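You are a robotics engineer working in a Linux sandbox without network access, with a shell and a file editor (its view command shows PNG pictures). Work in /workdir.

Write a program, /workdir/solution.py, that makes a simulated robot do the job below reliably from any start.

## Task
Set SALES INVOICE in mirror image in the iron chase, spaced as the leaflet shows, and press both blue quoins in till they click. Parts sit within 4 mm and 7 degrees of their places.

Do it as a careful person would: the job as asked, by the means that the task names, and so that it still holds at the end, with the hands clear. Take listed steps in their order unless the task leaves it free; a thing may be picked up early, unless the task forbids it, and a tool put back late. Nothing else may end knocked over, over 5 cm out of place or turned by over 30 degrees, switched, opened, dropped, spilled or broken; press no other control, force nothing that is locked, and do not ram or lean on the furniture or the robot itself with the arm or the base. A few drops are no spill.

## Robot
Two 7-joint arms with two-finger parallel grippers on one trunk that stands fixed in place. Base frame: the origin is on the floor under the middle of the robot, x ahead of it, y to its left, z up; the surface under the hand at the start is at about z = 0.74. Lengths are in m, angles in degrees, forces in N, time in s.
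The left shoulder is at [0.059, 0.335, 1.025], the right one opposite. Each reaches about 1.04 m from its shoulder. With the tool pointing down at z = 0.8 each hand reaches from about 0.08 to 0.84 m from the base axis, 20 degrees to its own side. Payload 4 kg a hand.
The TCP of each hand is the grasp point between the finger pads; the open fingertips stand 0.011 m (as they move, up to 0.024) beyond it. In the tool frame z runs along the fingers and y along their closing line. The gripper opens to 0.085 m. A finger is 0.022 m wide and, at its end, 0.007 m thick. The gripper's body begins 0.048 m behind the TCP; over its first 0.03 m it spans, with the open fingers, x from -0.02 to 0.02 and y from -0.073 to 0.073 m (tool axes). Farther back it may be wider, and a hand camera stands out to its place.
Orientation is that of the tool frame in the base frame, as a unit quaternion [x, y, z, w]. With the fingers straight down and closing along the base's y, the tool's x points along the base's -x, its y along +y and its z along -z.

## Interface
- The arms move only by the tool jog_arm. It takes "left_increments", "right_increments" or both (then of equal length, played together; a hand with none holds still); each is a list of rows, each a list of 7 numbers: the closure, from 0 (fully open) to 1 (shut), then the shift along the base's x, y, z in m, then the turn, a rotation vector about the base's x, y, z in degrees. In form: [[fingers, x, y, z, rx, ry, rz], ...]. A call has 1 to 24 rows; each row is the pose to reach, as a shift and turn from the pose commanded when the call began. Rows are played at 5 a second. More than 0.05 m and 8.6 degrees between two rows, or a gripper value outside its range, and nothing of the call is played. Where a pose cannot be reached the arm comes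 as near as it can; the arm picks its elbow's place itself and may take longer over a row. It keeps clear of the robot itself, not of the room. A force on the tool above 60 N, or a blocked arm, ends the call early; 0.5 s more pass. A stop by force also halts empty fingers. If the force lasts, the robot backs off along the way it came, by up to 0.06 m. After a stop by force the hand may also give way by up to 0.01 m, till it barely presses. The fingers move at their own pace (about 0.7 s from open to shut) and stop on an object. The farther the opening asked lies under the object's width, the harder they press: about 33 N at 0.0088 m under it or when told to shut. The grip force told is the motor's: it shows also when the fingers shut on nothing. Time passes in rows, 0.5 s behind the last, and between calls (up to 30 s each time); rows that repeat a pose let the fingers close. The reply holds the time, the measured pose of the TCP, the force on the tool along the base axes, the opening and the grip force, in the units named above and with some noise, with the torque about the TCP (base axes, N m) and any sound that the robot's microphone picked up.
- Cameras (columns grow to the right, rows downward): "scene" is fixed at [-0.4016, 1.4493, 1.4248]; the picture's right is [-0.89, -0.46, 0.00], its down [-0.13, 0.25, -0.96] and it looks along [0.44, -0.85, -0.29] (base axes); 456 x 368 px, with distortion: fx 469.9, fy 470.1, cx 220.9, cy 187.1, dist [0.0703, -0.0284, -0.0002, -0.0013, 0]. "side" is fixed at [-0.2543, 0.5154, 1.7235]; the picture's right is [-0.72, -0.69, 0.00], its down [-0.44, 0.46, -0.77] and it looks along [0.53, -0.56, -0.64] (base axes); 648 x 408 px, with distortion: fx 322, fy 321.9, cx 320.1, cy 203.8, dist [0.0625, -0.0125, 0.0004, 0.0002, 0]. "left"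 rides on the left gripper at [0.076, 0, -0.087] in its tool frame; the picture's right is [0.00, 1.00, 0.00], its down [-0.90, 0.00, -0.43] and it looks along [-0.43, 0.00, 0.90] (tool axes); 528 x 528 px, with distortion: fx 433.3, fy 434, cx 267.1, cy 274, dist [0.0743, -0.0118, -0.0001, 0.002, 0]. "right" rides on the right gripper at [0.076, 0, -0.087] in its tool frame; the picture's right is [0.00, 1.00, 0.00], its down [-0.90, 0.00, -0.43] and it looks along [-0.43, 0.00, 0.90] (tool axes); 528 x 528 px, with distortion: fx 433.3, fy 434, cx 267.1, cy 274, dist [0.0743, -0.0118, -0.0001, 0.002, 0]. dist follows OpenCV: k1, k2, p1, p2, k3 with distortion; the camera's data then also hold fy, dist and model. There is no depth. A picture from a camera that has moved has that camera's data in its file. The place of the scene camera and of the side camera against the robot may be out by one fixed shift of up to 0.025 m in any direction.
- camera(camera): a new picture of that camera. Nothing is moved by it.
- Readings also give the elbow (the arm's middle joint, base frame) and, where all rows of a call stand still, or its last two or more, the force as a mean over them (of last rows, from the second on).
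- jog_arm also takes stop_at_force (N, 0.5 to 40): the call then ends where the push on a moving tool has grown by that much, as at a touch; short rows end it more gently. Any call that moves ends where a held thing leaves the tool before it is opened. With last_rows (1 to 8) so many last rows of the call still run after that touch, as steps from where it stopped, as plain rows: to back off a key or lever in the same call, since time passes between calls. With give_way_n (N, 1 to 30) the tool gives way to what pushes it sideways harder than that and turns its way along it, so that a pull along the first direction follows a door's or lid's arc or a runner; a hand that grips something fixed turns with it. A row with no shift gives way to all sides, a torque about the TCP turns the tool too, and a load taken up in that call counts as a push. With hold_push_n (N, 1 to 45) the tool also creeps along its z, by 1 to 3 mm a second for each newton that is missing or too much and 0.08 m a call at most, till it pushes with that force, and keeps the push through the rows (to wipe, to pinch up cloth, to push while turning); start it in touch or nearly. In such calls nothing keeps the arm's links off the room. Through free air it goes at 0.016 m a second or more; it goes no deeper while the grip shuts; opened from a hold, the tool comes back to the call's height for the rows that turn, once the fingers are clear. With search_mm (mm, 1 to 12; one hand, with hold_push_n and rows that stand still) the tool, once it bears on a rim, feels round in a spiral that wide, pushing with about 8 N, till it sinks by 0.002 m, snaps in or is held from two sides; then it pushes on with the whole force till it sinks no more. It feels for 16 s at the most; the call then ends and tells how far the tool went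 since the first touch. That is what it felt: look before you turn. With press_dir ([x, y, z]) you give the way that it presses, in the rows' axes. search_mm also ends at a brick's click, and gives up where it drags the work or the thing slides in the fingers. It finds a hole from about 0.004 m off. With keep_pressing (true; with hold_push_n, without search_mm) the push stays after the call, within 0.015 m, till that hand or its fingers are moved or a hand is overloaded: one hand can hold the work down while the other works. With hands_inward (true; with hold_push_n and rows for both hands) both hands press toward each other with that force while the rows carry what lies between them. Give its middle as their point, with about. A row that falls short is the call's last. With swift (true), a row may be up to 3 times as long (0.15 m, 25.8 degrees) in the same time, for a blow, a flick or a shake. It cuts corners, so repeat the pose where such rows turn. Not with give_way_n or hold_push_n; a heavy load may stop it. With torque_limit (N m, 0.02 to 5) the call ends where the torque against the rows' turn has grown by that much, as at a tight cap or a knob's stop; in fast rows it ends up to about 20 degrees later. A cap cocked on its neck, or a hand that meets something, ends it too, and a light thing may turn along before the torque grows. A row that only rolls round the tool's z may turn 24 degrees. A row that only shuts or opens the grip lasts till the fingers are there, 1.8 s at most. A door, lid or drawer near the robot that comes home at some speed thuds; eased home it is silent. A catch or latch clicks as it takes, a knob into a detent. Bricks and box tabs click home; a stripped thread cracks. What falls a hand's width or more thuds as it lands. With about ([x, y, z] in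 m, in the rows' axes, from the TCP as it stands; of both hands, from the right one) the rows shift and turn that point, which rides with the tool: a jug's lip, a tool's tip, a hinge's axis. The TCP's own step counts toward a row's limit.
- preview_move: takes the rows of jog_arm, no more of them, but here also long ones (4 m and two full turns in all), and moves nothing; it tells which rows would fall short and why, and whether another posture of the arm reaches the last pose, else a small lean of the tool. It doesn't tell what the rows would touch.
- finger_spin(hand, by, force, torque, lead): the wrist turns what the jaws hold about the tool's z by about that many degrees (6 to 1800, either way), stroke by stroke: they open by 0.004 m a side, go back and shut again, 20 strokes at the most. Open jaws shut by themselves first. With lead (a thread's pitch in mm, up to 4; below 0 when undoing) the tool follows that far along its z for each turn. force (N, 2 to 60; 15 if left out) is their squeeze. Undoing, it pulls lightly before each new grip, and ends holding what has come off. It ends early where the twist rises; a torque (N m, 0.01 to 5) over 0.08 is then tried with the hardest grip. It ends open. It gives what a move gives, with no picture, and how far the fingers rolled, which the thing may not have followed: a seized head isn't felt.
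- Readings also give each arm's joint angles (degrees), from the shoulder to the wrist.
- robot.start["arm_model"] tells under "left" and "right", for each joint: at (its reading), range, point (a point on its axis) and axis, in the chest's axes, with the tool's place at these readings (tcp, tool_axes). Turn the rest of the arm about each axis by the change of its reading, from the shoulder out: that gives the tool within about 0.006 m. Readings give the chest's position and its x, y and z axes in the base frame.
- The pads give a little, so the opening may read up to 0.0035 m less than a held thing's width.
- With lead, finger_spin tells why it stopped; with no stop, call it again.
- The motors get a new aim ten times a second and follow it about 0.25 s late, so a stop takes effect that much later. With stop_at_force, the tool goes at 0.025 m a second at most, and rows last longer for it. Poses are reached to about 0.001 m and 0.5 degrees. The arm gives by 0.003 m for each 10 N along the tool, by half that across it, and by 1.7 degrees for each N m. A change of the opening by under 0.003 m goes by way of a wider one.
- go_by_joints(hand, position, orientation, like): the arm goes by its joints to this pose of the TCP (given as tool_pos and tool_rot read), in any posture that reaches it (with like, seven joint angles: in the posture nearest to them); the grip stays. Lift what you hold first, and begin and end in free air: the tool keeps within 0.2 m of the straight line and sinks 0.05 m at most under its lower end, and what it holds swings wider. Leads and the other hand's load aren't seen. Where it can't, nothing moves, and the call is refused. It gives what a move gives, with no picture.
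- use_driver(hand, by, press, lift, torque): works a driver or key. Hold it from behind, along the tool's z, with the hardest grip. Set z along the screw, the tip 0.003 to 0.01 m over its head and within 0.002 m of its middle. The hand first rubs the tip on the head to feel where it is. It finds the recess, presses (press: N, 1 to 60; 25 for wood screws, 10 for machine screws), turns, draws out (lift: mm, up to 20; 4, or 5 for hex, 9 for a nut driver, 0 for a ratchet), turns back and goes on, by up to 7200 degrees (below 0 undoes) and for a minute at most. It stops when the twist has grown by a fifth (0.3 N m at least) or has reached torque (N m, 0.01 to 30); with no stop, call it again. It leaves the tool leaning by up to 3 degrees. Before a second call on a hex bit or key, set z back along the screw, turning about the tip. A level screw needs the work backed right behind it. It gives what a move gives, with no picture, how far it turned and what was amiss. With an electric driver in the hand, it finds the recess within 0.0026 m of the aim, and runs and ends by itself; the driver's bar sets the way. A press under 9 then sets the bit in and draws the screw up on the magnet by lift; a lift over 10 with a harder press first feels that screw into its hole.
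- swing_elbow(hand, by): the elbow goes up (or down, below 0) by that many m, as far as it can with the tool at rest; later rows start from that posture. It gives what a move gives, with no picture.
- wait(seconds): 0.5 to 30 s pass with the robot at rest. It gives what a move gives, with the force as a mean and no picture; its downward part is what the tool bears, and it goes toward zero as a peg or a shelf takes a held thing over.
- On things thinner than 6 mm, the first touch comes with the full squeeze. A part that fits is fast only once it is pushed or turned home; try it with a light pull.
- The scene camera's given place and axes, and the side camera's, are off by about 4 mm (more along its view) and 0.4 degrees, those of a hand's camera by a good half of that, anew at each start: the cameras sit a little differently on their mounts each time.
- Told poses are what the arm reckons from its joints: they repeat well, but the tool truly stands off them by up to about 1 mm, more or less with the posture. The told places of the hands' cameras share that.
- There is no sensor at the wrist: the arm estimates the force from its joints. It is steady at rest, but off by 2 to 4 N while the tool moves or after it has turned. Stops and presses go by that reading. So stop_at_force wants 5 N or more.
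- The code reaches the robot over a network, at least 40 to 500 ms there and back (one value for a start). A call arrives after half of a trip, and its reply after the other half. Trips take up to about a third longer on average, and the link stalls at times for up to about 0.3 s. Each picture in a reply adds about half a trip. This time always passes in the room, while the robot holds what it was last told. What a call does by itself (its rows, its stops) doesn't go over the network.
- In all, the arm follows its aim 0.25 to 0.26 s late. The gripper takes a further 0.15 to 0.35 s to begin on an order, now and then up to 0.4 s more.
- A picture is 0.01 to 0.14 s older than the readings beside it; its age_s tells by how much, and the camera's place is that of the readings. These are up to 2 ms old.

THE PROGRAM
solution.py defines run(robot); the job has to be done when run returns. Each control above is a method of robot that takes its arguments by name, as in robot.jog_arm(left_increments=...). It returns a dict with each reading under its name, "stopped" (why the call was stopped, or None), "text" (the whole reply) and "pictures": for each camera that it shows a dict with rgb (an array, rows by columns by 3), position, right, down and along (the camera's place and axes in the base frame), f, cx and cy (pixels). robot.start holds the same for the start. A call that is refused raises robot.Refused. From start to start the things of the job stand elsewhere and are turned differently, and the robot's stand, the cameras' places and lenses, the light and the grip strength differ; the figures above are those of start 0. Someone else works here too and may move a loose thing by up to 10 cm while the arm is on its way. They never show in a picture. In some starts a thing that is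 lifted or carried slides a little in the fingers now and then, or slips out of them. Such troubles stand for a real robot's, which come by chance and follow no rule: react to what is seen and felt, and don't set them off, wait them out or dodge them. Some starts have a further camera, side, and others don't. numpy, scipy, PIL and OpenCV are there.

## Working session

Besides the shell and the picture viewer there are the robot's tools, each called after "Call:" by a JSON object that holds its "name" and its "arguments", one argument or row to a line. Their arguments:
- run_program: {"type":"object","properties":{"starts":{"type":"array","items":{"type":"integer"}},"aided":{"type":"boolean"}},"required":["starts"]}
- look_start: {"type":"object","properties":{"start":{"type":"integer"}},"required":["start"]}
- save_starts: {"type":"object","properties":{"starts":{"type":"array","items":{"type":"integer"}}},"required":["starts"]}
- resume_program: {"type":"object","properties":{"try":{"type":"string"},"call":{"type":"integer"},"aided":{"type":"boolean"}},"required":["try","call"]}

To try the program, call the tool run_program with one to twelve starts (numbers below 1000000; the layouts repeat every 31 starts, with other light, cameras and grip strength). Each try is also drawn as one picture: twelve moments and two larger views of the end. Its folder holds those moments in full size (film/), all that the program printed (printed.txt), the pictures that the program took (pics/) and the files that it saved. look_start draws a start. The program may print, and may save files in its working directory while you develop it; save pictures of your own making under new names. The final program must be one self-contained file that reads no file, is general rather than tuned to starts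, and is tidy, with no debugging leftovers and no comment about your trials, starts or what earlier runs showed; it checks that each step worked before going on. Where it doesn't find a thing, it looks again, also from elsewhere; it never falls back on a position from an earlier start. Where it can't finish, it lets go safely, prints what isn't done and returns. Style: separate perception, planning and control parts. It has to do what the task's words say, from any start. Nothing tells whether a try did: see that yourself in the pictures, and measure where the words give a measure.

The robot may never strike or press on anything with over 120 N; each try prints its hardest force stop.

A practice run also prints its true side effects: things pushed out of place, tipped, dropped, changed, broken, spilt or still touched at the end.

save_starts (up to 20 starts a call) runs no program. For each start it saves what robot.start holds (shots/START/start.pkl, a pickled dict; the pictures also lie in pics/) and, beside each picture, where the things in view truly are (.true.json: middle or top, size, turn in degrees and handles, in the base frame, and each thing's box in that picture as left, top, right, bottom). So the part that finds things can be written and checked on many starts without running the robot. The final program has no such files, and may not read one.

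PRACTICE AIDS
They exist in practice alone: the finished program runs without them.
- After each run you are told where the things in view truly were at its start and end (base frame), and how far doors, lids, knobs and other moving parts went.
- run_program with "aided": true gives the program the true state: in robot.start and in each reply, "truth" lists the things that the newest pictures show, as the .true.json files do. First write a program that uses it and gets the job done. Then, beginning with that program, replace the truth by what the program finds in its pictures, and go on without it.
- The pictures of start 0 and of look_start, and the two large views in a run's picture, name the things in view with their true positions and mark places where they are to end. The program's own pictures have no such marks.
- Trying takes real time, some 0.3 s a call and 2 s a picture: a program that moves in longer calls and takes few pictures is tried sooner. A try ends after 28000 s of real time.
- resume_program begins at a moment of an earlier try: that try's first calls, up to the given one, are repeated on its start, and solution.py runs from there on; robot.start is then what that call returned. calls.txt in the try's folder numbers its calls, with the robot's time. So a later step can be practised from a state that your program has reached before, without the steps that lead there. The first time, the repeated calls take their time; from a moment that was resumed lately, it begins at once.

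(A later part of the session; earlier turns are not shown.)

View /workdir/view/a.png

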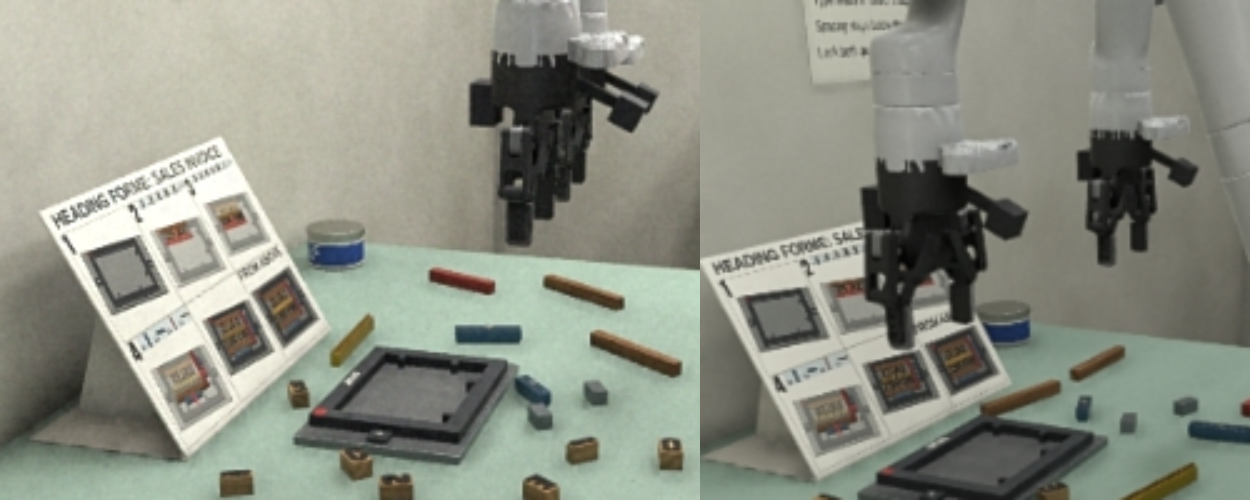

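```bash
cd /workdir && ls -la . src dev runs && cat src/a_geometry.py
```

```text
.:
total 44
drwxr-xr-x  9 agent agent 4096 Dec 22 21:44 .
drwxr-xr-x 22 root  root  4096 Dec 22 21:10 ..
drwxr-xr-x  2 agent agent 4096 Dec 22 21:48 dev
drwxr-xr-x  2 agent agent 4096 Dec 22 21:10 pics
drwxr-xr-x 14 agent agent 4096 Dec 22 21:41 runs
drwxr-xr-x 22 agent agent 4096 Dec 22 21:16 shots
-rw-r--r--  1 agent agent 3503 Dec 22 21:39 solution.py
drwxr-xr-x  2 agent agent 4096 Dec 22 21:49 src
drwxr-xr-x  3 agent agent 4096 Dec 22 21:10 start0
drwxr-xr-x  2 agent agent 4096 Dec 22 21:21 view

dev:
total 56
drwxr-xr-x 2 agent agent 4096 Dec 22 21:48 .
drwxr-xr-x 9 agent agent 4096 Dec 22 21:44 ..
-rw-r--r-- 1 agent agent 2637 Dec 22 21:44 calib_chase.py
-rw-r--r-- 1 agent agent 1743 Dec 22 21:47 calib_fing.py
-rw-r--r-- 1 agent agent  887 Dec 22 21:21 cam.py
-rw-r--r-- 1 agent agent 1566 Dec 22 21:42 col.py
-rw-r--r-- 1 agent agent 2161 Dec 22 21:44 core0.py
-rw-r--r-- 1 agent agent 1450 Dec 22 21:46 glyphs.py
-rw-r--r-- 1 agent agent 2342 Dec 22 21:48 glyphs2.py
-rw-r--r-- 1 agent agent 1910 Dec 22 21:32 kin_test.py
-rw-r--r-- 1 agent agent 2113 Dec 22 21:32 mini.py
-rw-r--r-- 1 agent agent  278 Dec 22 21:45 mount0.pkl
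-rw-r--r-- 1 agent agent  553 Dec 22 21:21 sheet.py
-rw-r--r-- 1 agent agent  503 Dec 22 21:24 tile.py

runs:
total 56
drwxr-xr-x 14 agent agent 4096 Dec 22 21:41 .
drwxr-xr-x  9 agent agent 4096 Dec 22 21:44 ..
drwxr-xr-x  4 agent agent 4096 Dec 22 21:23 002_start0
drwxr-xr-x  4 agent agent 4096 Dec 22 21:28 003_start0
drwxr-xr-x  4 agent agent 4096 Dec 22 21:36 004_start0
drwxr-xr-x  4 agent agent 4096 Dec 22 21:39 005_start0
drwxr-xr-x  4 agent agent 4096 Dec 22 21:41 006_start1
drwxr-xr-x  4 agent agent 4096 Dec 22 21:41 006_start10
drwxr-xr-x  4 agent agent 4096 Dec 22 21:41 006_start12
drwxr-xr-x  4 agent agent 4096 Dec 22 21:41 006_start2
drwxr-xr-x  4 agent agent 4096 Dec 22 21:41 006_start3
drwxr-xr-x  4 agent agent 4096 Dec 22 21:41 006_start4
drwxr-xr-x  4 agent agent 4096 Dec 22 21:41 006_start7
drwxr-xr-x  4 agent agent 4096 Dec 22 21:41 006_start9

src:
total 28
drwxr-xr-x 2 agent agent 4096 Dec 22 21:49 .
drwxr-xr-x 9 agent agent 4096 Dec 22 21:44 ..
-rw-r--r-- 1 agent agent 5356 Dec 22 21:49 a_geometry.py
-rw-r--r-- 1 agent agent 8645 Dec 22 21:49 b_catalogue.py
"""Sets the heading SALES INVOICE in the chase as the leaflet shows, and locks it with the two quoins.

Sections: geometry, catalogue (what the things look like and where they belong), perception,
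planning, control, and the job itself. Poses are 4 x 4 matrices in the base frame, lengths are in m.
"""
import itertools
from dataclasses import dataclass, field, replace

import cv2
import numpy as np
from numpy.linalg import inv, norm
from scipy.spatial.transform import Rotation

# ======================================================================================================
# Geometry
# ======================================================================================================

MM = 0.001
X, Y, Z = np.eye(3)
CUBE = np.array(list(itertools.product((-1.0, 1.0), repeat=3)))
CUBE_EDGES = np.array([(i, j) for i in range(8) for j in range(i) if i ^ j in (1, 2, 4)])


def frame(position=(0, 0, 0), axes=np.eye(3)):
    pose = np.eye(4)
    pose[:3, :3], pose[:3, 3] = axes, position
    return pose


def turn(axis, degrees):
    return frame(axes=Rotation.from_rotvec(np.radians(degrees) * np.asarray(axis, float)).as_matrix())


def shifted(pose, shift):
    return frame(pose[:3, 3] + shift, pose[:3, :3])


def twisted(pose, twist):
    """The pose moved by a shift and a rotation vector, both in its own axes."""
    return pose @ frame(twist[:3], Rotation.from_rotvec(twist[3:]).as_matrix())


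def transform(pose, points):
    return np.asarray(points) @ pose[:3, :3].T + pose[:3, 3]


def unit(vectors):
    return vectors / np.maximum(norm(vectors, axis=-1, keepdims=True), 1e-12)


def distance(a, b):
    return norm(a[:3, 3] - b[:3, 3])


def rotation_between(a, b):
    """Rotation vector, in degrees about the base axes, that takes pose a to pose b."""
    return np.degrees(Rotation.from_matrix(b[:3, :3] @ a[:3, :3].T).as_rotvec())


def signed_angle(a, b, axis):
    return np.degrees(np.arctan2(np.cross(a, b) @ axis, a @ b))


def wrapped(degrees):
    return (degrees + 180) % 360 - 180


class Boxes:
    """A set of oriented boxes."""

    def __init__(self, poses=(), halves=()):
        self.poses = np.reshape(poses, (-1, 4, 4))
        self.halves = np.reshape(halves, (-1, 3))

    @classmethod
    def from_mm(cls, *ranges):
        """Boxes along the axes, each given as (x0, x1, y0, y1, z0, z1) in mm."""
        spans = np.reshape(ranges, (-1, 3, 2)) * MM
        return cls([frame(middle) for middle in spans.mean(2)], np.ptp(spans, axis=2) / 2)

    def __len__(self):
        return len(self.poses)

    def __getitem__(self, index):
        return Boxes(self.poses[index], self.halves[index])

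    def __add__(self, other):
        return Boxes(np.concatenate([self.poses, other.poses]), np.concatenate([self.halves, other.halves]))

    def at(self, pose):
        return Boxes(pose @ self.poses, self.halves)

    def grown(self, margin):
        return Boxes(self.poses, self.halves + margin)

    def corners(self):
        return (CUBE * self.halves[:, None]) @ self.poses[:, :3, :3].swapaxes(1, 2) + self.poses[:, None, :3, 3]

    def edges(self):
        return self.corners()[:, CUBE_EDGES].reshape(-1, 2, 3)

    def extents(self):
        return np.einsum("nij,nj->ni", abs(self.poses[:, :3, :3]), self.halves)

    def gap(self, other, enough=0.03):
        """Least separation from the other boxes (below 0 where they overlap), capped at `enough`."""
        apart = self.poses[:, None, :3, 3] - other.poses[None, :, :3, 3]
        i, j = np.nonzero((abs(apart) - self.extents()[:, None] - other.extents()[None]).max(2) < enough)
        if not len(i):
            return enough
        a, b = self.poses[i, :3, :3], other.poses[j, :3, :3]
        rows_a, rows_b = a.swapaxes(1, 2), b.swapaxes(1, 2)
        axes = np.concatenate([rows_a, rows_b, np.cross(rows_a[:, :, None], rows_b[:, None]).reshape(-1, 9, 3)], 1)
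        lengths = norm(axes, axis=2)
        gaps = (abs(axes @ apart[i, j, :, None]) - abs(axes @ a) @ self.halves[i, :, None]
                - abs(axes @ b) @ other.halves[j, :, None])[..., 0]
        return min(enough, np.where(lengths > 1e-3, gaps / np.maximum(lengths, 1e-3), -np.inf).max(1).min())

    def hit(self, origin, rays):
        """For each ray from the origin, the multiple of it at which it first meets a box (inf if never)."""
        first = np.full(len(rays), np.inf)
        for pose, half in zip(self.poses, self.halves):
            start, along = ((origin - pose[:3, 3]) @ pose[:3, :3])[:, None], pose[:3, :3].T @ rays.T + 1e-12
            a, b = (-half[:, None] - start) / along, (half[:, None] - start) / along
            enter, leave = np.minimum(a, b).max(0), np.maximum(a, b).min(0)
            first = np.where((enter < leave) & (leave > 0), np.minimum(first, enter), first)
        return first


def joined(box_sets):
    return sum(box_sets, Boxes())


class Outline:
    """Points along straight edges, with the edges' directions."""

    def __init__(self, segments, spacing):
        counts = np.maximum(1, np.round(norm(segments[:, 1] - segments[:, 0], axis=1) / spacing)).astype(int)
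        share = np.concatenate([np.arange(1, n + 1) / (n + 1) for n in counts])[:, None]
        start, end = np.repeat(segments, counts, 0).swapaxes(0, 1)
        self.points, self.tangents = start + share * (end - start), unit(end - start)
```

```bash
cd /workdir && cat src/b_catalogue.py && cat dev/mini.py dev/cam.py dev/core0.py dev/col.py
```

```text
# ======================================================================================================
# Catalogue: the gripper, the parts, the chase and the leaflet's layout
# ======================================================================================================

TABLE_Z = 0.74
TABLE, GREY, WARM, RED, BLUE, UNSEEN = range(6)      # colour classes; WARM is wood and brass

FULL_OPENING = 0.0853
PAD_HALF_WIDTH = 0.011
TOOL_DOWN = turn(Y, 180)
CAMERA_MOUNT = frame((0.076, 0, -0.087)) @ turn(Y, -25.46) @ turn(Z, 90)


def fingertip_reach(opening):
    """How far the fingertips stand beyond the TCP: they swing forward as they close."""
    return np.sqrt(0.0575 ** 2 - (opening / 2 - 0.0055) ** 2) - 0.0330


def finger_boxes(opening):
    """Pad, backing bar, knuckle and links of both fingers, in the tool frame."""
    y, tip = opening / 2 / MM, fingertip_reach(opening) / MM
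    return Boxes.from_mm(*[(-x, x, side * y, side * (y + thick), tip - back, tip - front)
                           for x, thick, front, back in ((11, 6.6, 0, 38), (7.5, 13, 6, 40),
                                                         (14, 27, 38, 56), (20, 42, 54, 80))
                           for side in (-1, 1)])


def hand_boxes(opening):
    """Fingers, gripper body, wrist and cameras, in the tool frame."""
    return finger_boxes(opening) + Boxes.from_mm((-20, 20, -75, 75, -90, -52), (-46, 46, -46, 46, -310, -72),
                                                 (40, 105, -28, 28, -135, -76), (40, 90, -46, 46, -175, -135))


def open_finger_edges():
    """The edges of the open pads that the hand's camera sees against the table."""
    y, tip = FULL_OPENING / 2 / MM, fingertip_reach(FULL_OPENING) / MM
    inner, outer = y - 0.42, y + 7.15
    edges = np.array([((-9.3, inner, tip - 5), (-9.3, inner, tip - 30)), ((-6, inner, tip), (6, inner, tip)),
                      ((11, outer, tip - 3), (11, outer, tip - 12)), ((11, outer, tip - 18), (11, outer, tip - 32))]
                     + 3 * [((10.44, inner + 1, tip - 0.56), (10.44, outer - 1, tip - 0.56))])
    return np.concatenate([edges, edges * (1, -1, 1)]) * MM


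# Outlines of the mirrored type faces as x,y in 0.1 mm; a slash begins a counter.
GLYPHS = {
    "A": "-76,149 76,149 116,-149 36,-149 27,-98 -25,-98 -33,-149 -116,-149 / 0,100 17,-50 -17,-50",
    "C": "-13,150 -54,141 -83,121 -96,95 -98,29 -17,29 -13,80 -1,91 11,85 16,70 14,-78 3,-89 -12,-85 -17,-20 "
         "-98,-20 -98,-85 -86,-117 -60,-137 -25,-149 19,-149 51,-141 85,-113 99,-66 99,78 84,114 63,135 27,148",
    "E": "-77,149 83,149 83,-149 -83,-149 -83,-92 1,-92 1,-22 -74,-22 -74,34 1,34 1,92 -77,92",
    "I": "-51,149 51,149 51,-149 -51,-149",
    "L": "-1,149 78,149 78,-149 -78,-149 -78,-100 -1,-100",
    "N": "-124,149 -25,149 -17,10 23,149 124,149 124,-149 26,-149 23,-10 -22,-149 -124,-149",
    "O": "-27,149 -59,141 -86,121 -102,86 -102,-86 -86,-121 -59,-141 -27,-149 27,-149 59,-141 86,-121 102,-86 "
         "102,86 86,121 59,141 27,149 / 0,92 15,85 20,70 20,-66 15,-81 0,-88 -15,-81 -20,-66 -20,70 -15,85",
    "S": "30,149 -18,149 -45,142 -74,119 -86,90 -88,63 -12,62 -8,88 1,94 17,84 14,65 -77,-10 -92,-41 -93,-80 "
         "-83,-115 -63,-137 -29,-149 18,-149 52,-140 76,-122 90,-92 92,-35 15,-35 12,-84 -8,-89 -16,-80 -16,-57 "
         "-4,-37 72,24 93,62 92,93 81,120 63,137",
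    "V": "-108,149 -30,149 0,-55 30,149 108,149 55,-149 -55,-149",
}
LETTER_WIDTHS = dict(A=26.8, C=23.1, E=20.0, I=13.3, L=18.4, N=28.3, O=24.1, S=22.1, V=25.7)
TYPE_HEIGHT = 0.0233


class Kind:
    """One sort of part. Its frame lies in its middle: x across it, y along it (to a letter's head), z up."""

    def __init__(self, name, colour, size_mm, shoulder_mm=None, crest_mm=None, glyph=None, flips=()):
        self.name, self.colour, self.size = name, colour, np.array(size_mm) * MM
        self.symmetries = [np.eye(4)] + [turn(axis, 180) for axis in flips]
        x, y, z = np.array(size_mm) / 2
        shoulder = shoulder_mm - z if shoulder_mm else z
        self.bounds = Boxes.from_mm((-x, x, -y, y, -z, z))
        self.body = self.shape = Boxes.from_mm((-x, x, -y, y, -z, shoulder))
        if crest_mm:
            across, along = np.array(crest_mm) / 2
            self.shape = self.body + Boxes.from_mm((-across, across, -along, along, shoulder, z))
        self.loops = [np.array([point.split(",") for point in loop.split()], float) * 0.1 * MM
                      for loop in glyph.split("/")] if glyph else []
        faces = [np.column_stack([loop, np.full(len(loop), z * MM)]) for loop in self.loops]
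        edges = self.body.edges()
        if colour == BLUE:                           # a quoin is bevelled below, so only its top edges show
            edges = edges[(edges[:, :, 2] > 0).all(1)]
        self.outline = Outline(np.concatenate([edges] + [np.stack([f, np.roll(f, 1, 0)], 1) for f in faces]), 1.5 * MM)
        self.face = np.zeros((256, 256), np.uint8)
        cv2.fillPoly(self.face, [np.round(loop / (0.2 * MM) + 128).astype(np.int32) for loop in self.loops], 1)

    def inked(self, points):
        """Whether the type face covers these points (x, y in the part's frame)."""
        column, row = np.clip(np.round(points[:, :2] / (0.2 * MM) + 128), 0, 255).astype(int).T
        return self.face[row, column] > 0


LETTERS = {name: Kind("letter " + name, WARM, (width, 33.8, TYPE_HEIGHT / MM), 21.0, glyph=GLYPHS[name],
                      flips=[Z] if name in "IO" else []) for name, width in LETTER_WIDTHS.items()}
SPACER = Kind("lead spacer", GREY, (19.4, 33.8, 18.7), flips=[X, Y, Z])
STICK = Kind("long spacing stick", WARM, (17, 149, 18.7), flips=[X, Y, Z])
SIDE_STICK = Kind("red side stick", RED, (17, 116, 18.7), flips=[X, Y, Z])
RULE = Kind("brass rule", WARM, (13, 149, TYPE_HEIGHT / MM), 18.7, (3, 149), flips=[Z])
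LONG_QUOIN = Kind("long quoin", BLUE, (18, 90, 22.5), 20, (10, 10), flips=[Z])
SHORT_QUOIN = Kind("short quoin", BLUE, (18, 60, 22.5), 20, (10, 10), flips=[Z])
QUOINS = (LONG_QUOIN, SHORT_QUOIN)

# The chase's frame lies on its floor in the red-marked inner corner: x to the right, y to the head.
CHASE_WIDTH, CHASE_DEPTH = 186.4, 135.7
CHASE_WALLS = Boxes.from_mm((-20, 0, -CHASE_DEPTH - 20, 20, 0, 15),
                            (CHASE_WIDTH, CHASE_WIDTH + 20, -CHASE_DEPTH - 20, 20, 0, 15),
                            (0, CHASE_WIDTH, 0, 20, 0, 15), (0, CHASE_WIDTH, -CHASE_DEPTH - 20, -CHASE_DEPTH, 0, 15))
CHASE_LUGS = Boxes.from_mm(*[(x, x + 8, -CHASE_DEPTH, 12 - CHASE_DEPTH, 0, 15) for x in (21.3, 121.3)],
                           *[(CHASE_WIDTH - 12, CHASE_WIDTH, y - 8, y, 0, 15) for y in (-19.6, -89.6)])
CHASE_PLATE = Boxes.from_mm((-46, CHASE_WIDTH + 46, -CHASE_DEPTH - 27, 27, -12, 0))
CHASE_CLAMPS = Boxes.from_mm(*[(x, x + 22, -CHASE_DEPTH / 2 - 12, -CHASE_DEPTH / 2 + 12, 0, 11)
                               for x in (-42, CHASE_WIDTH + 20)])
CHASE_SHAPE = CHASE_WALLS + CHASE_LUGS + CHASE_PLATE + CHASE_CLAMPS
CHASE_OUTLINE = Outline((CHASE_WALLS + CHASE_LUGS + CHASE_PLATE).edges(), 3 * MM)
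CHASE_MIDDLE = np.array([CHASE_WIDTH / 2, -CHASE_DEPTH / 2, 0]) * MM
CHASE_FLOOR_Z = TABLE_Z + 0.012

# The leaflet's frame lies in the middle of its foot edge, x away from the robot; it leans back on a wedge.
LEAFLET_SHAPE = (Boxes.from_mm((0, 300, -212, 212, -6, 2)).at(turn(Y, -55))
                 + Boxes.from_mm((60, 190, -212, 212, 0, 80)))


@dataclass(eq=False)
class Slot:
    """A part's place in the chase's frame, and the way it is slid there (none for a quoin)."""
    kind: Kind
    pose: np.ndarray
    inward: np.ndarray


def leaflet_layout():
    """The places of all parts in the leaflet's order, packed into the marked corner."""
    slots, head = [], 0.0

    def add(kind, x, y, yaw=0):
        inward = np.zeros(3) if kind in QUOINS else Y - X
        slots.append(Slot(kind, frame((x, y, kind.size[2] / 2)) @ turn(Z, yaw), inward))

    def mirrored(word):
        return [LETTERS[name] for name in reversed(word)]

    for line in ([STICK], [SPACER, *mirrored("SALES"), SPACER], [RULE], mirrored("INVOICE"), [STICK]):
        left, crosswise = 0.0, len(line) == 1
        for kind in line:
            width, depth = kind.size[1::-1] if crosswise else kind.size[:2]
            add(kind, left + width / 2, head - depth / 2, 90 * crosswise)
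            left += width
        head -= depth
    add(SIDE_STICK, STICK.size[1] + SIDE_STICK.size[0] / 2, -SIDE_STICK.size[1] / 2)
    lugs = CHASE_LUGS.poses[:, :3, 3]
    add(LONG_QUOIN, lugs[:2, 0].mean(), (9.7 - CHASE_DEPTH) * MM, 90)
    add(SHORT_QUOIN, (CHASE_WIDTH - 9.7) * MM, lugs[2:, 1].mean())
    return slots


import numpy as np, pickle, time
from scipy.spatial.transform import Rotation as R
DOWN=R.from_quat([0,1,0,0])
def rot(yaw=0,ty=0,tx=0): return R.from_euler('x',tx,degrees=True)*R.from_euler('y',-ty,degrees=True)*R.from_euler('z',yaw,degrees=True)*DOWN
class M:
    def __init__(s,robot):
        s.r=robot; s.s=robot.start; s.pics=[]
        s.cmd={h:(np.array(s.s[h+'_tool_pos']),R.from_quat(s.s[h+'_tool_rot'])) for h in('left','right')}
        s.g={h:min(1,max(0,1-s.s[h+'_opening']/0.0853)) for h in s.cmd}
    def rep(s,h,tag):
        r=s.s; e=(np.array(r[h+'_tool_pos'])-s.cmd[h][0])*1000; a=np.degrees((R.from_quat(r[h+'_tool_rot'])*s.cmd[h][1].inv()).as_rotvec())
        extra=[l for l in r['text'].split('\n') if not l.startswith(('left','right','chest','time'))]
        print(tag,h,r['time_s'],r[h+'_tool_pos'],'err',e.round(1),a.round(1),'F',r[h+'_ft_force'],'o',r[h+'_opening'],r[h+'_grip_force'],np.round(r[h+'_joint angles']).astype(int),extra)
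    def move(s,h,pos=None,rt=None,w=None,v=0.04,hold=1,**kw):
        p0,r0=s.cmd[h]; pos=p0 if pos is None else np.array(pos,float); rt=r0 if rt is None else rt
        if w is not None: s.g[h]=min(1,max(0,1-w/0.0853))
        d=pos-p0; rv=np.degrees((rt*r0.inv()).as_rotvec())
        n=int(max(np.linalg.norm(d)/v,np.linalg.norm(rv)/8))+1
        rows=[[float(x) for x in (s.g[h],*(d*k/n),*(rv*k/n))] for k in range(1,n+1)]
        s.s=s.r.jog_arm(**{h+'_increments':(rows+[rows[-1]]*hold)[:24]},**kw)
        s.cmd[h]=(pos,rt); s.rep(h,'move')
        if s.s['stopped']:
            t=(np.array(s.s[h+'_tool_pos'])-p0)@d/max(d@d,1e-12); s.cmd[h]=(p0+t*d,rt)
        return s.s
    def go(s,h,pos,rt,like=None):
        s.s=s.r.go_by_joints(hand=h,position=[float(x) for x in pos],orientation=[float(x) for x in rt.as_quat()],**({'like':like} if like else {}))
        s.cmd[h]=(np.array(pos,float),rt); s.rep(h,'go')
    def snap(s,h,tag=''):
        r=s.r.camera(camera=h); s.pics.append((tag,h,r['pictures'][h],{k:v for k,v in s.s.items() if k!='pictures'},r.get('truth'))); return r
    def save(s): pickle.dump(s.pics,open('pics.pkl','wb'))
import numpy as np, cv2, json, pickle
def rays(p, uv):
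    K=np.array([[p['f'],0,p['cx']],[0,p.get('fy',p['f']),p['cy']],[0,0,1]])
    n=cv2.undistortPoints(np.array(uv,float).reshape(-1,1,2),K,np.array(p['dist'],float)).reshape(-1,2)
    return n[:,:1]*np.array(p['right'])+n[:,1:]*np.array(p['down'])+np.array(p['along'])
def ground(p,uv,z):
    r=rays(p,uv); o=np.array(p['position'])
    return o+r*((z-o[2])/r[:,2:])
def proj(p,X):
    X=np.asarray(X,float); d=X-np.array(p['position'])
    z=d@np.array(p['along']); x=d@np.array(p['right'])/z; y=d@np.array(p['down'])/z
    k1,k2,p1,p2,k3=p['dist']; r2=x*x+y*y; g=1+k1*r2+k2*r2*r2+k3*r2**3
    xd=x*g+2*p1*x*y+p2*(r2+2*x*x); yd=y*g+p1*(r2+2*y*y)+2*p2*x*y
    return np.stack([p['f']*xd+p['cx'],p['fy']*yd+p['cy']],-1)
def load(path):
    p=json.load(open(path+'.json')); p['rgb']=cv2.imread(path+'.png')[:,:,::-1].copy(); return p
import numpy as np, cv2, pickle, itertools, json
from scipy.spatial.transform import Rotation
MM=0.001
def frame(rot=np.eye(3),pos=(0,0,0)):
    T=np.eye(4); T[:3,:3]=rot; T[:3,3]=pos; return T
def tw(v): return frame(Rotation.from_rotvec(v[3:]).as_matrix(),v[:3])
def ap(T,P): return P@T[:3,:3].T+T[:3,3]
inv=np.linalg.inv
def campose(p):
    U,_,V=np.linalg.svd(np.column_stack([p['right'],p['down'],p['along']])); return frame(U@V,p['position'])
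class V:
    def __init__(s,p):
        s.K=np.array([[p['f'],0,p['cx']],[0,p['fy'],p['cy']],[0,0,1]]); s.T=campose(p)
        s.rgb=cv2.undistort(p['rgb'].astype(np.float32),s.K,np.array(p['dist'],float))
        s.ok=cv2.erode((cv2.undistort(np.ones(s.rgb.shape[:2],np.float32),s.K,np.array(p['dist'],float))>0.99).astype('uint8'),np.ones((9,9)),borderValue=0)
        g=cv2.GaussianBlur(s.rgb,(0,0),0.9)
        s.gx=cv2.Sobel(g,-1,1,0)/8; s.gy=cv2.Sobel(g,-1,0,1)/8
    def pr(s,Pc): return Pc[...,:2]/Pc[...,2:]*[s.K[0,0],s.K[1,1]]+s.K[:2,2]
    def at(s,im,uv): 
        uv=uv.astype(np.float32); return cv2.remap(im,uv[...,0],uv[...,1],cv2.INTER_LINEAR)
    def peaks(s,Pc,Qc,r):
        uv=s.pr(Pc); t=s.pr(Qc)-uv; t/=np.linalg.norm(t,axis=1)[:,None]; n=t[:,::-1]*[1,-1]
        o=np.arange(-r,r+.01,0.5); U=uv[:,None]+n[:,None]*o[None,:,None]
        G=sum(s.at(s.gx,U+k*t[:,None])*n[:,None,:1]+s.at(s.gy,U+k*t[:,None])*n[:,None,1:] for k in(-2,-1,0,1,2))/5
        S=np.linalg.norm(G,axis=-1)*s.at(s.ok,U); k=S.argmax(1); good=(k>1)&(k<len(o)-2); k=k.clip(2,len(o)-3); i=np.arange(len(k))
        a,b,c=S[i,k-2],S[i,k],S[i,k+2]; d=o[k]+0.5*(a-c)/np.minimum(a-2*b+c,-1e-6)
        return uv+n*d[:,None],n,good*b/(b+4)*(b>1.5)
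def boxedges(lo,hi):
    C=np.array(list(itertools.product(*zip(lo,hi)))); return [(C[i],C[j]) for i in range(8) for j in range(i) if bin(i^j).count('1')==1]
def hidden(o,P,boxes,m=0.0003):
    H=np.zeros(len(P),bool); d=P-o+1e-12
    for lo,hi in boxes:
        a=(np.array(lo)+m-o)/d; b=(np.array(hi)-m-o)/d
        t0=np.minimum(a,b).max(1); t1=np.maximum(a,b).min(1); H|=(t0<t1)&(t0<1)&(t1>0)
    return H
def tip(w): return 0.011+np.sqrt(0.0575**2-(w/2-0.0055)**2)-0.0439
import sys; sys.path.insert(0,'dev')
from cam import *
def feat(rgb):
    f=np.log(cv2.GaussianBlur(rgb.astype(np.float32),(0,0),1.0)+4)
    F=np.stack([f[...,0]-f[...,1],f[...,2]-f[...,1],f[...,1]],-1)
    s=F[::4,::4].reshape(-1,3); g=-(s[:,0]+s[:,1])/2
    m=(g>0.05)&(abs(s[:,0]+0.1)<0.2)&(abs(s[:,1]+0.1)<0.2)&(s[:,2]>4.2)
    t=np.median(s[m],0)
    return F-t,t
if __name__=='__main__':
  from collections import defaultdict
  D=defaultdict(list)
  for s in (1,2,3,4,7,9,10,12):
    P=pickle.load(open(f'runs/006_start{s}/pics.pkl','rb'))
    T={'left':[],'right':[]}
    for tag,h,p,st,tr in P:
        F,t=feat(p['rgb']); T[h].append(t)
        for x in tr:
            c=np.array(x['centre']); c[2]=x['foot_top_z'][1]
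            d=c-p['position']
            if d@p['along']/np.linalg.norm(d)<0.75: continue
            u,v=proj(p,c)
            if 10<u<518 and 10<v<330 and x['name'] in('lead spacer','long spacing stick','brass rule','red side stick','letter i block','letter n block'): D[x['name'][:6]].append(F[int(v),int(u)])
    print(s,*[(np.median(T[h],0).round(2),np.ptp(T[h],0).round(2)) for h in T])
  for k,v in D.items(): print(k,len(v),np.percentile(v,[0,10,50,90,100],axis=0).T.round(2).tolist())
  ims=[]
  for s,i in ((10,7),(10,1),(10,0),(7,7),(10,11),(10,8)):
    p=pickle.load(open(f'runs/006_start{s}/pics.pkl','rb'))[i][2]; F,t=feat(p['rgb'])
    ims.append(np.clip(np.stack([128+F[...,1]*400,128+0*F[...,0],128+F[...,0]*400],-1),0,255).astype('uint8'))
  cv2.imwrite('view/a.png',np.vstack([np.hstack(ims[:3]),np.hstack(ims[3:])]))
```

```bash
cd /workdir && cat dev/kin_test.py dev/calib_fing.py dev/tile.py; ls runs/006_start1 runs/006_start1/pics runs/003_start0/pics; cat runs/006_start1/printed.txt | head -30
```

```text
import numpy as np, pickle
from scipy.spatial.transform import Rotation as R
d=pickle.load(open('shots/0/start.pkl','rb'))
def fk(m,q):
    T=np.eye(4)
    for a,p,q0,qq in zip(m['axis'],m['point'],m['at'],q):
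        Rm=R.from_rotvec(np.radians(qq-q0)*np.array(a)).as_matrix(); M=np.eye(4); M[:3,:3]=Rm; M[:3,3]=p-Rm@np.array(p); T=T@M
    E=np.eye(4); E[:3,:3]=np.array(m['tool_axes']).T; E[:3,3]=m['tcp']; T=T@E; T[2,3]+=1.0248
    return T
def unit(v): return v/np.linalg.norm(v)
def ang(a,b,n): return np.degrees(np.arctan2(np.cross(a,b)@n,a@b))
def ik(m,side,T,sw):
    P=np.array(m['point']); S=P[1]+[0,0,1.0248]; a=np.linalg.norm(P[3]-P[1]); b=np.linalg.norm(P[5]-P[3]); c=np.linalg.norm(np.array(m['tcp'])-P[5])
    W=T[:3,3]-c*T[:3,2]; D=np.linalg.norm(W-S); n=(W-S)/D
    out=unit(np.cross([0,0,1],n)); up=np.cross(n,out)
    al=(a*a-b*b+D*D)/(2*D); h=np.sqrt(a*a-al*al)
    E=S+al*n+h*(up*np.cos(np.radians(sw))+side*out*np.sin(np.radians(sw)))
    u=unit(E-S); f=unit(W-E); z=T[:3,2]
    a2=unit(np.cross([0,0,1],u)); a4=unit(np.cross(u,f)); a6=unit(np.cross(f,z))
    return np.array([-side*np.degrees(np.arctan2(u[1],u[0])),np.degrees(np.arccos(u[2])),side*ang(a2,a4,u),np.degrees(np.arccos(u@f)),side*ang(a4,a6,f),np.degrees(np.arccos(f@z)),side*ang(-a6,T[:3,1],z)]),D,(a,b,c)
for h,side,qs in [('left',1,[[-13.1, 46.8, -30.2, 87.4, 27.1, 53.3, 154.4],[-1.0, 74.9, -37.7, 19.6, 40.1, 69.8, 168.2],[21.7, 47.9, -30.0, 84.9, 26.9, 54.6, 121.1]]),('right',-1,[[-7.7, 65.4, -68.2, 67.9, 58.7, 81.0, -142.8],[-42.1, 50.5, -52.9, 95.5, 46.2, 58.4, 153.4],[5.9, 69.5, -88.9, 48.6, 73.8, 102.6, 34.2],[63.6, 57.2, 63.8, 111.1, -63.6, 57.3, -148.4]])]:
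    m=d['arm_model'][h]
    for q in qs+[m['at']]:
        T=fk(m,q); best=min(range(-90,91),key=lambda s:np.abs(ik(m,side,T,s)[0]-q).sum())
        r=ik(m,side,T,best); print(h,T[:3,3].round(4),best,(r[0]-q).round(1),round(r[1],3),np.round(r[2],4))
import sys; sys.path.insert(0,'dev')
from core0 import *
from scipy.optimize import least_squares
s_,c_=0.43,np.sqrt(1-0.43**2)
M0=frame(np.array([[0,-c_,-s_],[1,0,0],[0,-s_,c_]]),(0.076,0,-0.087))
P3=pickle.load(open('runs/003_start0/pics.pkl','rb'))
G=[]
for s in range(20):
    d=pickle.load(open(f'shots/{s}/start.pkl','rb'))
    for h in('right','left'): G.append([(V(d['pictures'][h]),d[h+'_opening'])])
def pts(g,w):
    th,dl,c,far=g; t=tip(w); E=[]
    for s in(1,-1):
        y=s*(w/2+c); yo=s*(w/2+th)
        E+=[((-.011+far,y,t-.005),(-.011+far,y,t-.03)),((-.006,y,t),(.006,y,t)),((.011,yo,t-.003),(.011,yo,t-.012)),((.011-dl,y+s*.001,t-dl),(.011-dl,yo-s*.001,t-dl)),((.011,yo,t-.018),(.011,yo,t-.032))]
    E=np.array(E); k=np.linspace(0,1,12)[None,:,None]
    return (E[:,:1]+(E[:,1:]-E[:,:1])*k).reshape(-1,3),np.repeat(E[:,1]-E[:,0],12,0)
x=np.r_[.0063,.0006,0,0,np.zeros(6*len(G))]
for r in (12,8,4,2.5,2.5):
    obs=[]
    for i,g in enumerate(G):
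        for v,w in g:
            A=inv(tw(np.r_[x[4+6*i:7+6*i],0,0,0])@M0@tw(np.r_[0,0,0,x[7+6*i:10+6*i]])); P,T=pts(x[:4],w); obs.append((i,v,w,*v.peaks(ap(A,P),ap(A,P+T*0.01),r)))
    def res(x):
        return np.concatenate([((v.pr(ap(inv(tw(np.r_[x[4+6*i:7+6*i],0,0,0])@M0@tw(np.r_[0,0,0,x[7+6*i:10+6*i]])),pts(x[:4],w)[0]))-q)*n).sum(1)*wt for i,v,w,q,n,wt in obs]+[np.repeat((x[4:].reshape(-1,6)/[.0013,.0013,.0013,.0025,.0025,.0025]).ravel()*0.1,25),np.repeat(x[4:].reshape(-1,6).mean(0)*1000,400)])
    o=least_squares(res,x,loss='soft_l1',f_scale=0.25,x_scale=0.001,max_nfev=6); x=o.x; print(r,np.median(abs(o.fun)),(x[:4]/MM).round(2))
X=x[4:].reshape(-1,6)*[1e3,1e3,1e3,57,57,57]; print(X[:3].round(2),X.mean(0).round(2),X.std(0).round(2),abs(X).max(0).round(2))
import sys,cv2,numpy as np
out,cols,scale=sys.argv[1],int(sys.argv[2]),float(sys.argv[3])
ims=[cv2.imread(f) for f in sys.argv[4:]]
h,w=ims[0].shape[:2]
ims=[cv2.resize(i,(int(w*scale),int(h*scale)),interpolation=cv2.INTER_CUBIC if scale>1 else cv2.INTER_AREA) for i in ims]
for i,f in zip(ims,sys.argv[4:]): cv2.putText(i,f.split('/')[-1][:-4],(3,12),0,0.45,(0,255,255),1)
while len(ims)%cols: ims.append(ims[0]*0)
cv2.imwrite(out,np.vstack([np.hstack(ims[i:i+cols]) for i in range(0,len(ims),cols)]))
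runs/003_start0/pics:
000_left.json
000_left.png
000_right.json
000_right.png
000_scene.json
000_scene.png
000_side.json
000_side.png
002_left.json
002_left.png
004_left.json
004_left.png
007_left.json
007_left.png
009_left.json
009_left.png
012_left.json
012_left.png
015_left.json
015_left.png
017_left.json
017_left.png
019_left.json
019_left.png
022_left.json
022_left.png
025_left.json
025_left.png
029_right.json
029_right.png
031_right.json
031_right.png
034_right.json
034_right.png
036_right.json
036_right.png
038_right.json
038_right.png
041_right.json
041_right.png
043_right.json
043_right.png
046_right.json
046_right.png
048_right.json
048_right.png
051_right.json
051_right.png
054_right.json
054_right.png
056_right.json
056_right.png
058_right.json
058_right.png
061_right.json
061_right.png
066_right.json
066_right.png
073_right.json
073_right.png
079_right.json
079_right.png

runs/006_start1:
calls.txt
film
film.png
pics
pics.pkl
printed.txt
solution.py

runs/006_start1/pics:
000_left.json
000_left.png
000_right.json
000_right.png
000_scene.json
000_scene.png
000_side.json
000_side.png
002_left.json
002_left.png
003_right.json
003_right.png
006_left.json
006_left.png
007_right.json
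007_right.png
009_left.json
009_left.png
010_right.json
010_right.png
013_left.json
013_left.png
014_right.json
014_right.png
017_left.json
017_left.png
018_right.json
018_right.png
020_left.json
020_left.png
021_right.json
021_right.png
024_left.json
024_left.png
025_right.json
025_right.png
1797975676.2970986 1797975701.806647
```

View /workdir/start0/pics/000_side.png

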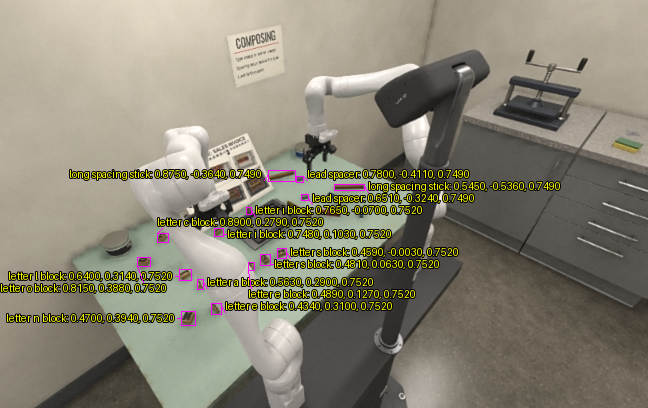

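```bash
cd /workdir && python dev/tile.py view/a.png 4 0.85 runs/006_start10/pics/0{02_left,03_right,06_left,07_right,09_left,10_right,13_left,14_right,17_left,18_right,20_left,21_right}.png; cat solution.py | tail -30
```

```text
        return s.s
    def go(s,h,pos,rt,like=None):
        s.s=s.r.go_by_joints(hand=h,position=[float(x) for x in pos],orientation=[float(x) for x in rt.as_quat()],**({'like':like} if like else {}))
        s.cmd[h]=(np.array(pos,float),rt); s.rep(h,'go')
    def snap(s,h,tag=''):
        r=s.r.camera(camera=h); s.pics.append((tag,h,r['pictures'][h],{k:v for k,v in s.s.items() if k!='pictures'},r.get('truth'))); return r
    def save(s): pickle.dump(s.pics,open('pics.pkl','wb'))
def run(robot):
    m=M(robot); t0=time.time()
    m.rep=lambda *a:None
    def both(pl,rl,pr,rr):
        rows={}
        tg={'left':(np.array(pl),rl),'right':(np.array(pr),rr)}
        dd={h:(tg[h][0]-m.cmd[h][0],np.degrees((tg[h][1]*m.cmd[h][1].inv()).as_rotvec())) for h in tg}
        n=int(max(max(np.linalg.norm(d)/0.048,np.linalg.norm(r)/8.4) for d,r in dd.values()))+1
        for h,(d,r) in dd.items():
            rows[h+'_increments']=[[float(x) for x in (0,*(d*min(k,n)/n),*(r*min(k,n)/n))] for k in range(1,n+2)]; m.cmd[h]=tg[h]
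        m.s=robot.jog_arm(**rows)
        if m.s['stopped']: print(m.s['stopped'])
    try:
        for x,y,z,t in [(0.42,0.17,1.02,-15),(0.42,0.48,1.02,-15),(0.72,0.48,1.02,0),(0.66,0.2,1.02,0)]:
            both([x,y-0.05,z],rot(0,t),[x,-y-0.05,z],rot(0,t)); m.snap('left','survey'); m.snap('right','survey')
        T=robot.start['truth']
        L=[t for t in T if t['centre'][1]>0.08 and t['centre'][0]<0.75]
        Rr=[t for p in m.pics for t in p[-1] if t['centre'][1]<-0.2 and t['centre'][0]<0.75]
        Rr=list({(t['name'],tuple(t['centre'])):t for t in Rr}.values())
        for a,b in list(zip(L,Rr[::-1]))[:3]:
            both([a['centre'][0]-0.01,a['centre'][1],0.83],rot(20),[b['centre'][0]-0.01,b['centre'][1],0.83],rot(-20)); m.snap('left','close'); m.snap('right','close')
    finally:
        m.save(); print(t0,time.time())[ WARN:0@0.028] global loadsave.cpp:275 findDecoder imread_('runs/006_start10/pics/006_left.png'): can't open/read file: check file path/integrity
[ WARN:0@0.028] global loadsave.cpp:275 findDecoder imread_('runs/006_start10/pics/007_right.png'): can't open/read file: check file path/integrity
[ WARN:0@0.044] global loadsave.cpp:275 findDecoder imread_('runs/006_start10/pics/013_left.png'): can't open/read file: check file path/integrity
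[ WARN:0@0.044] global loadsave.cpp:275 findDecoder imread_('runs/006_start10/pics/014_right.png'): can't open/read file: check file path/integrity
[ WARN:0@0.044] global loadsave.cpp:275 findDecoder imread_('runs/006_start10/pics/017_left.png'): can't open/read file: check file path/integrity
[ WARN:0@0.044] global loadsave.cpp:275 findDecoder imread_('runs/006_start10/pics/018_right.png'): can't open/read file: check file path/integrity
[ WARN:0@0.044] global loadsave.cpp:275 findDecoder imread_('runs/006_start10/pics/020_left.png'): can't open/read file: check file path/integrity
[ WARN:0@0.044] global loadsave.cpp:275 findDecoder imread_('runs/006_start10/pics/021_right.png'): can't open/read file: check file path/integrity
Traceback (most recent call last):
  File "/workdir/dev/tile.py", line 5, in <module>
    ims=[cv2.resize(i,(int(w*scale),int(h*scale)),interpolation=cv2.INTER_CUBIC if scale>1 else cv2.INTER_AREA) for i in ims]
         ~~~~~~~~~~^^^^^^^^^^^^^^^^^^^^^^^^^^^^^^^^^^^^^^^^^^^^^^^^^^^^^^^^^^^^^^^^^^^^^^^^^^^^^^^^^^^^^^^^^^^^
cv2.error: OpenCV(4.12.0) /io/opencv/modules/imgproc/src/resize.cpp:4208: error: (-215:Assertion failed) !ssize.empty() in function 'resize'
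```

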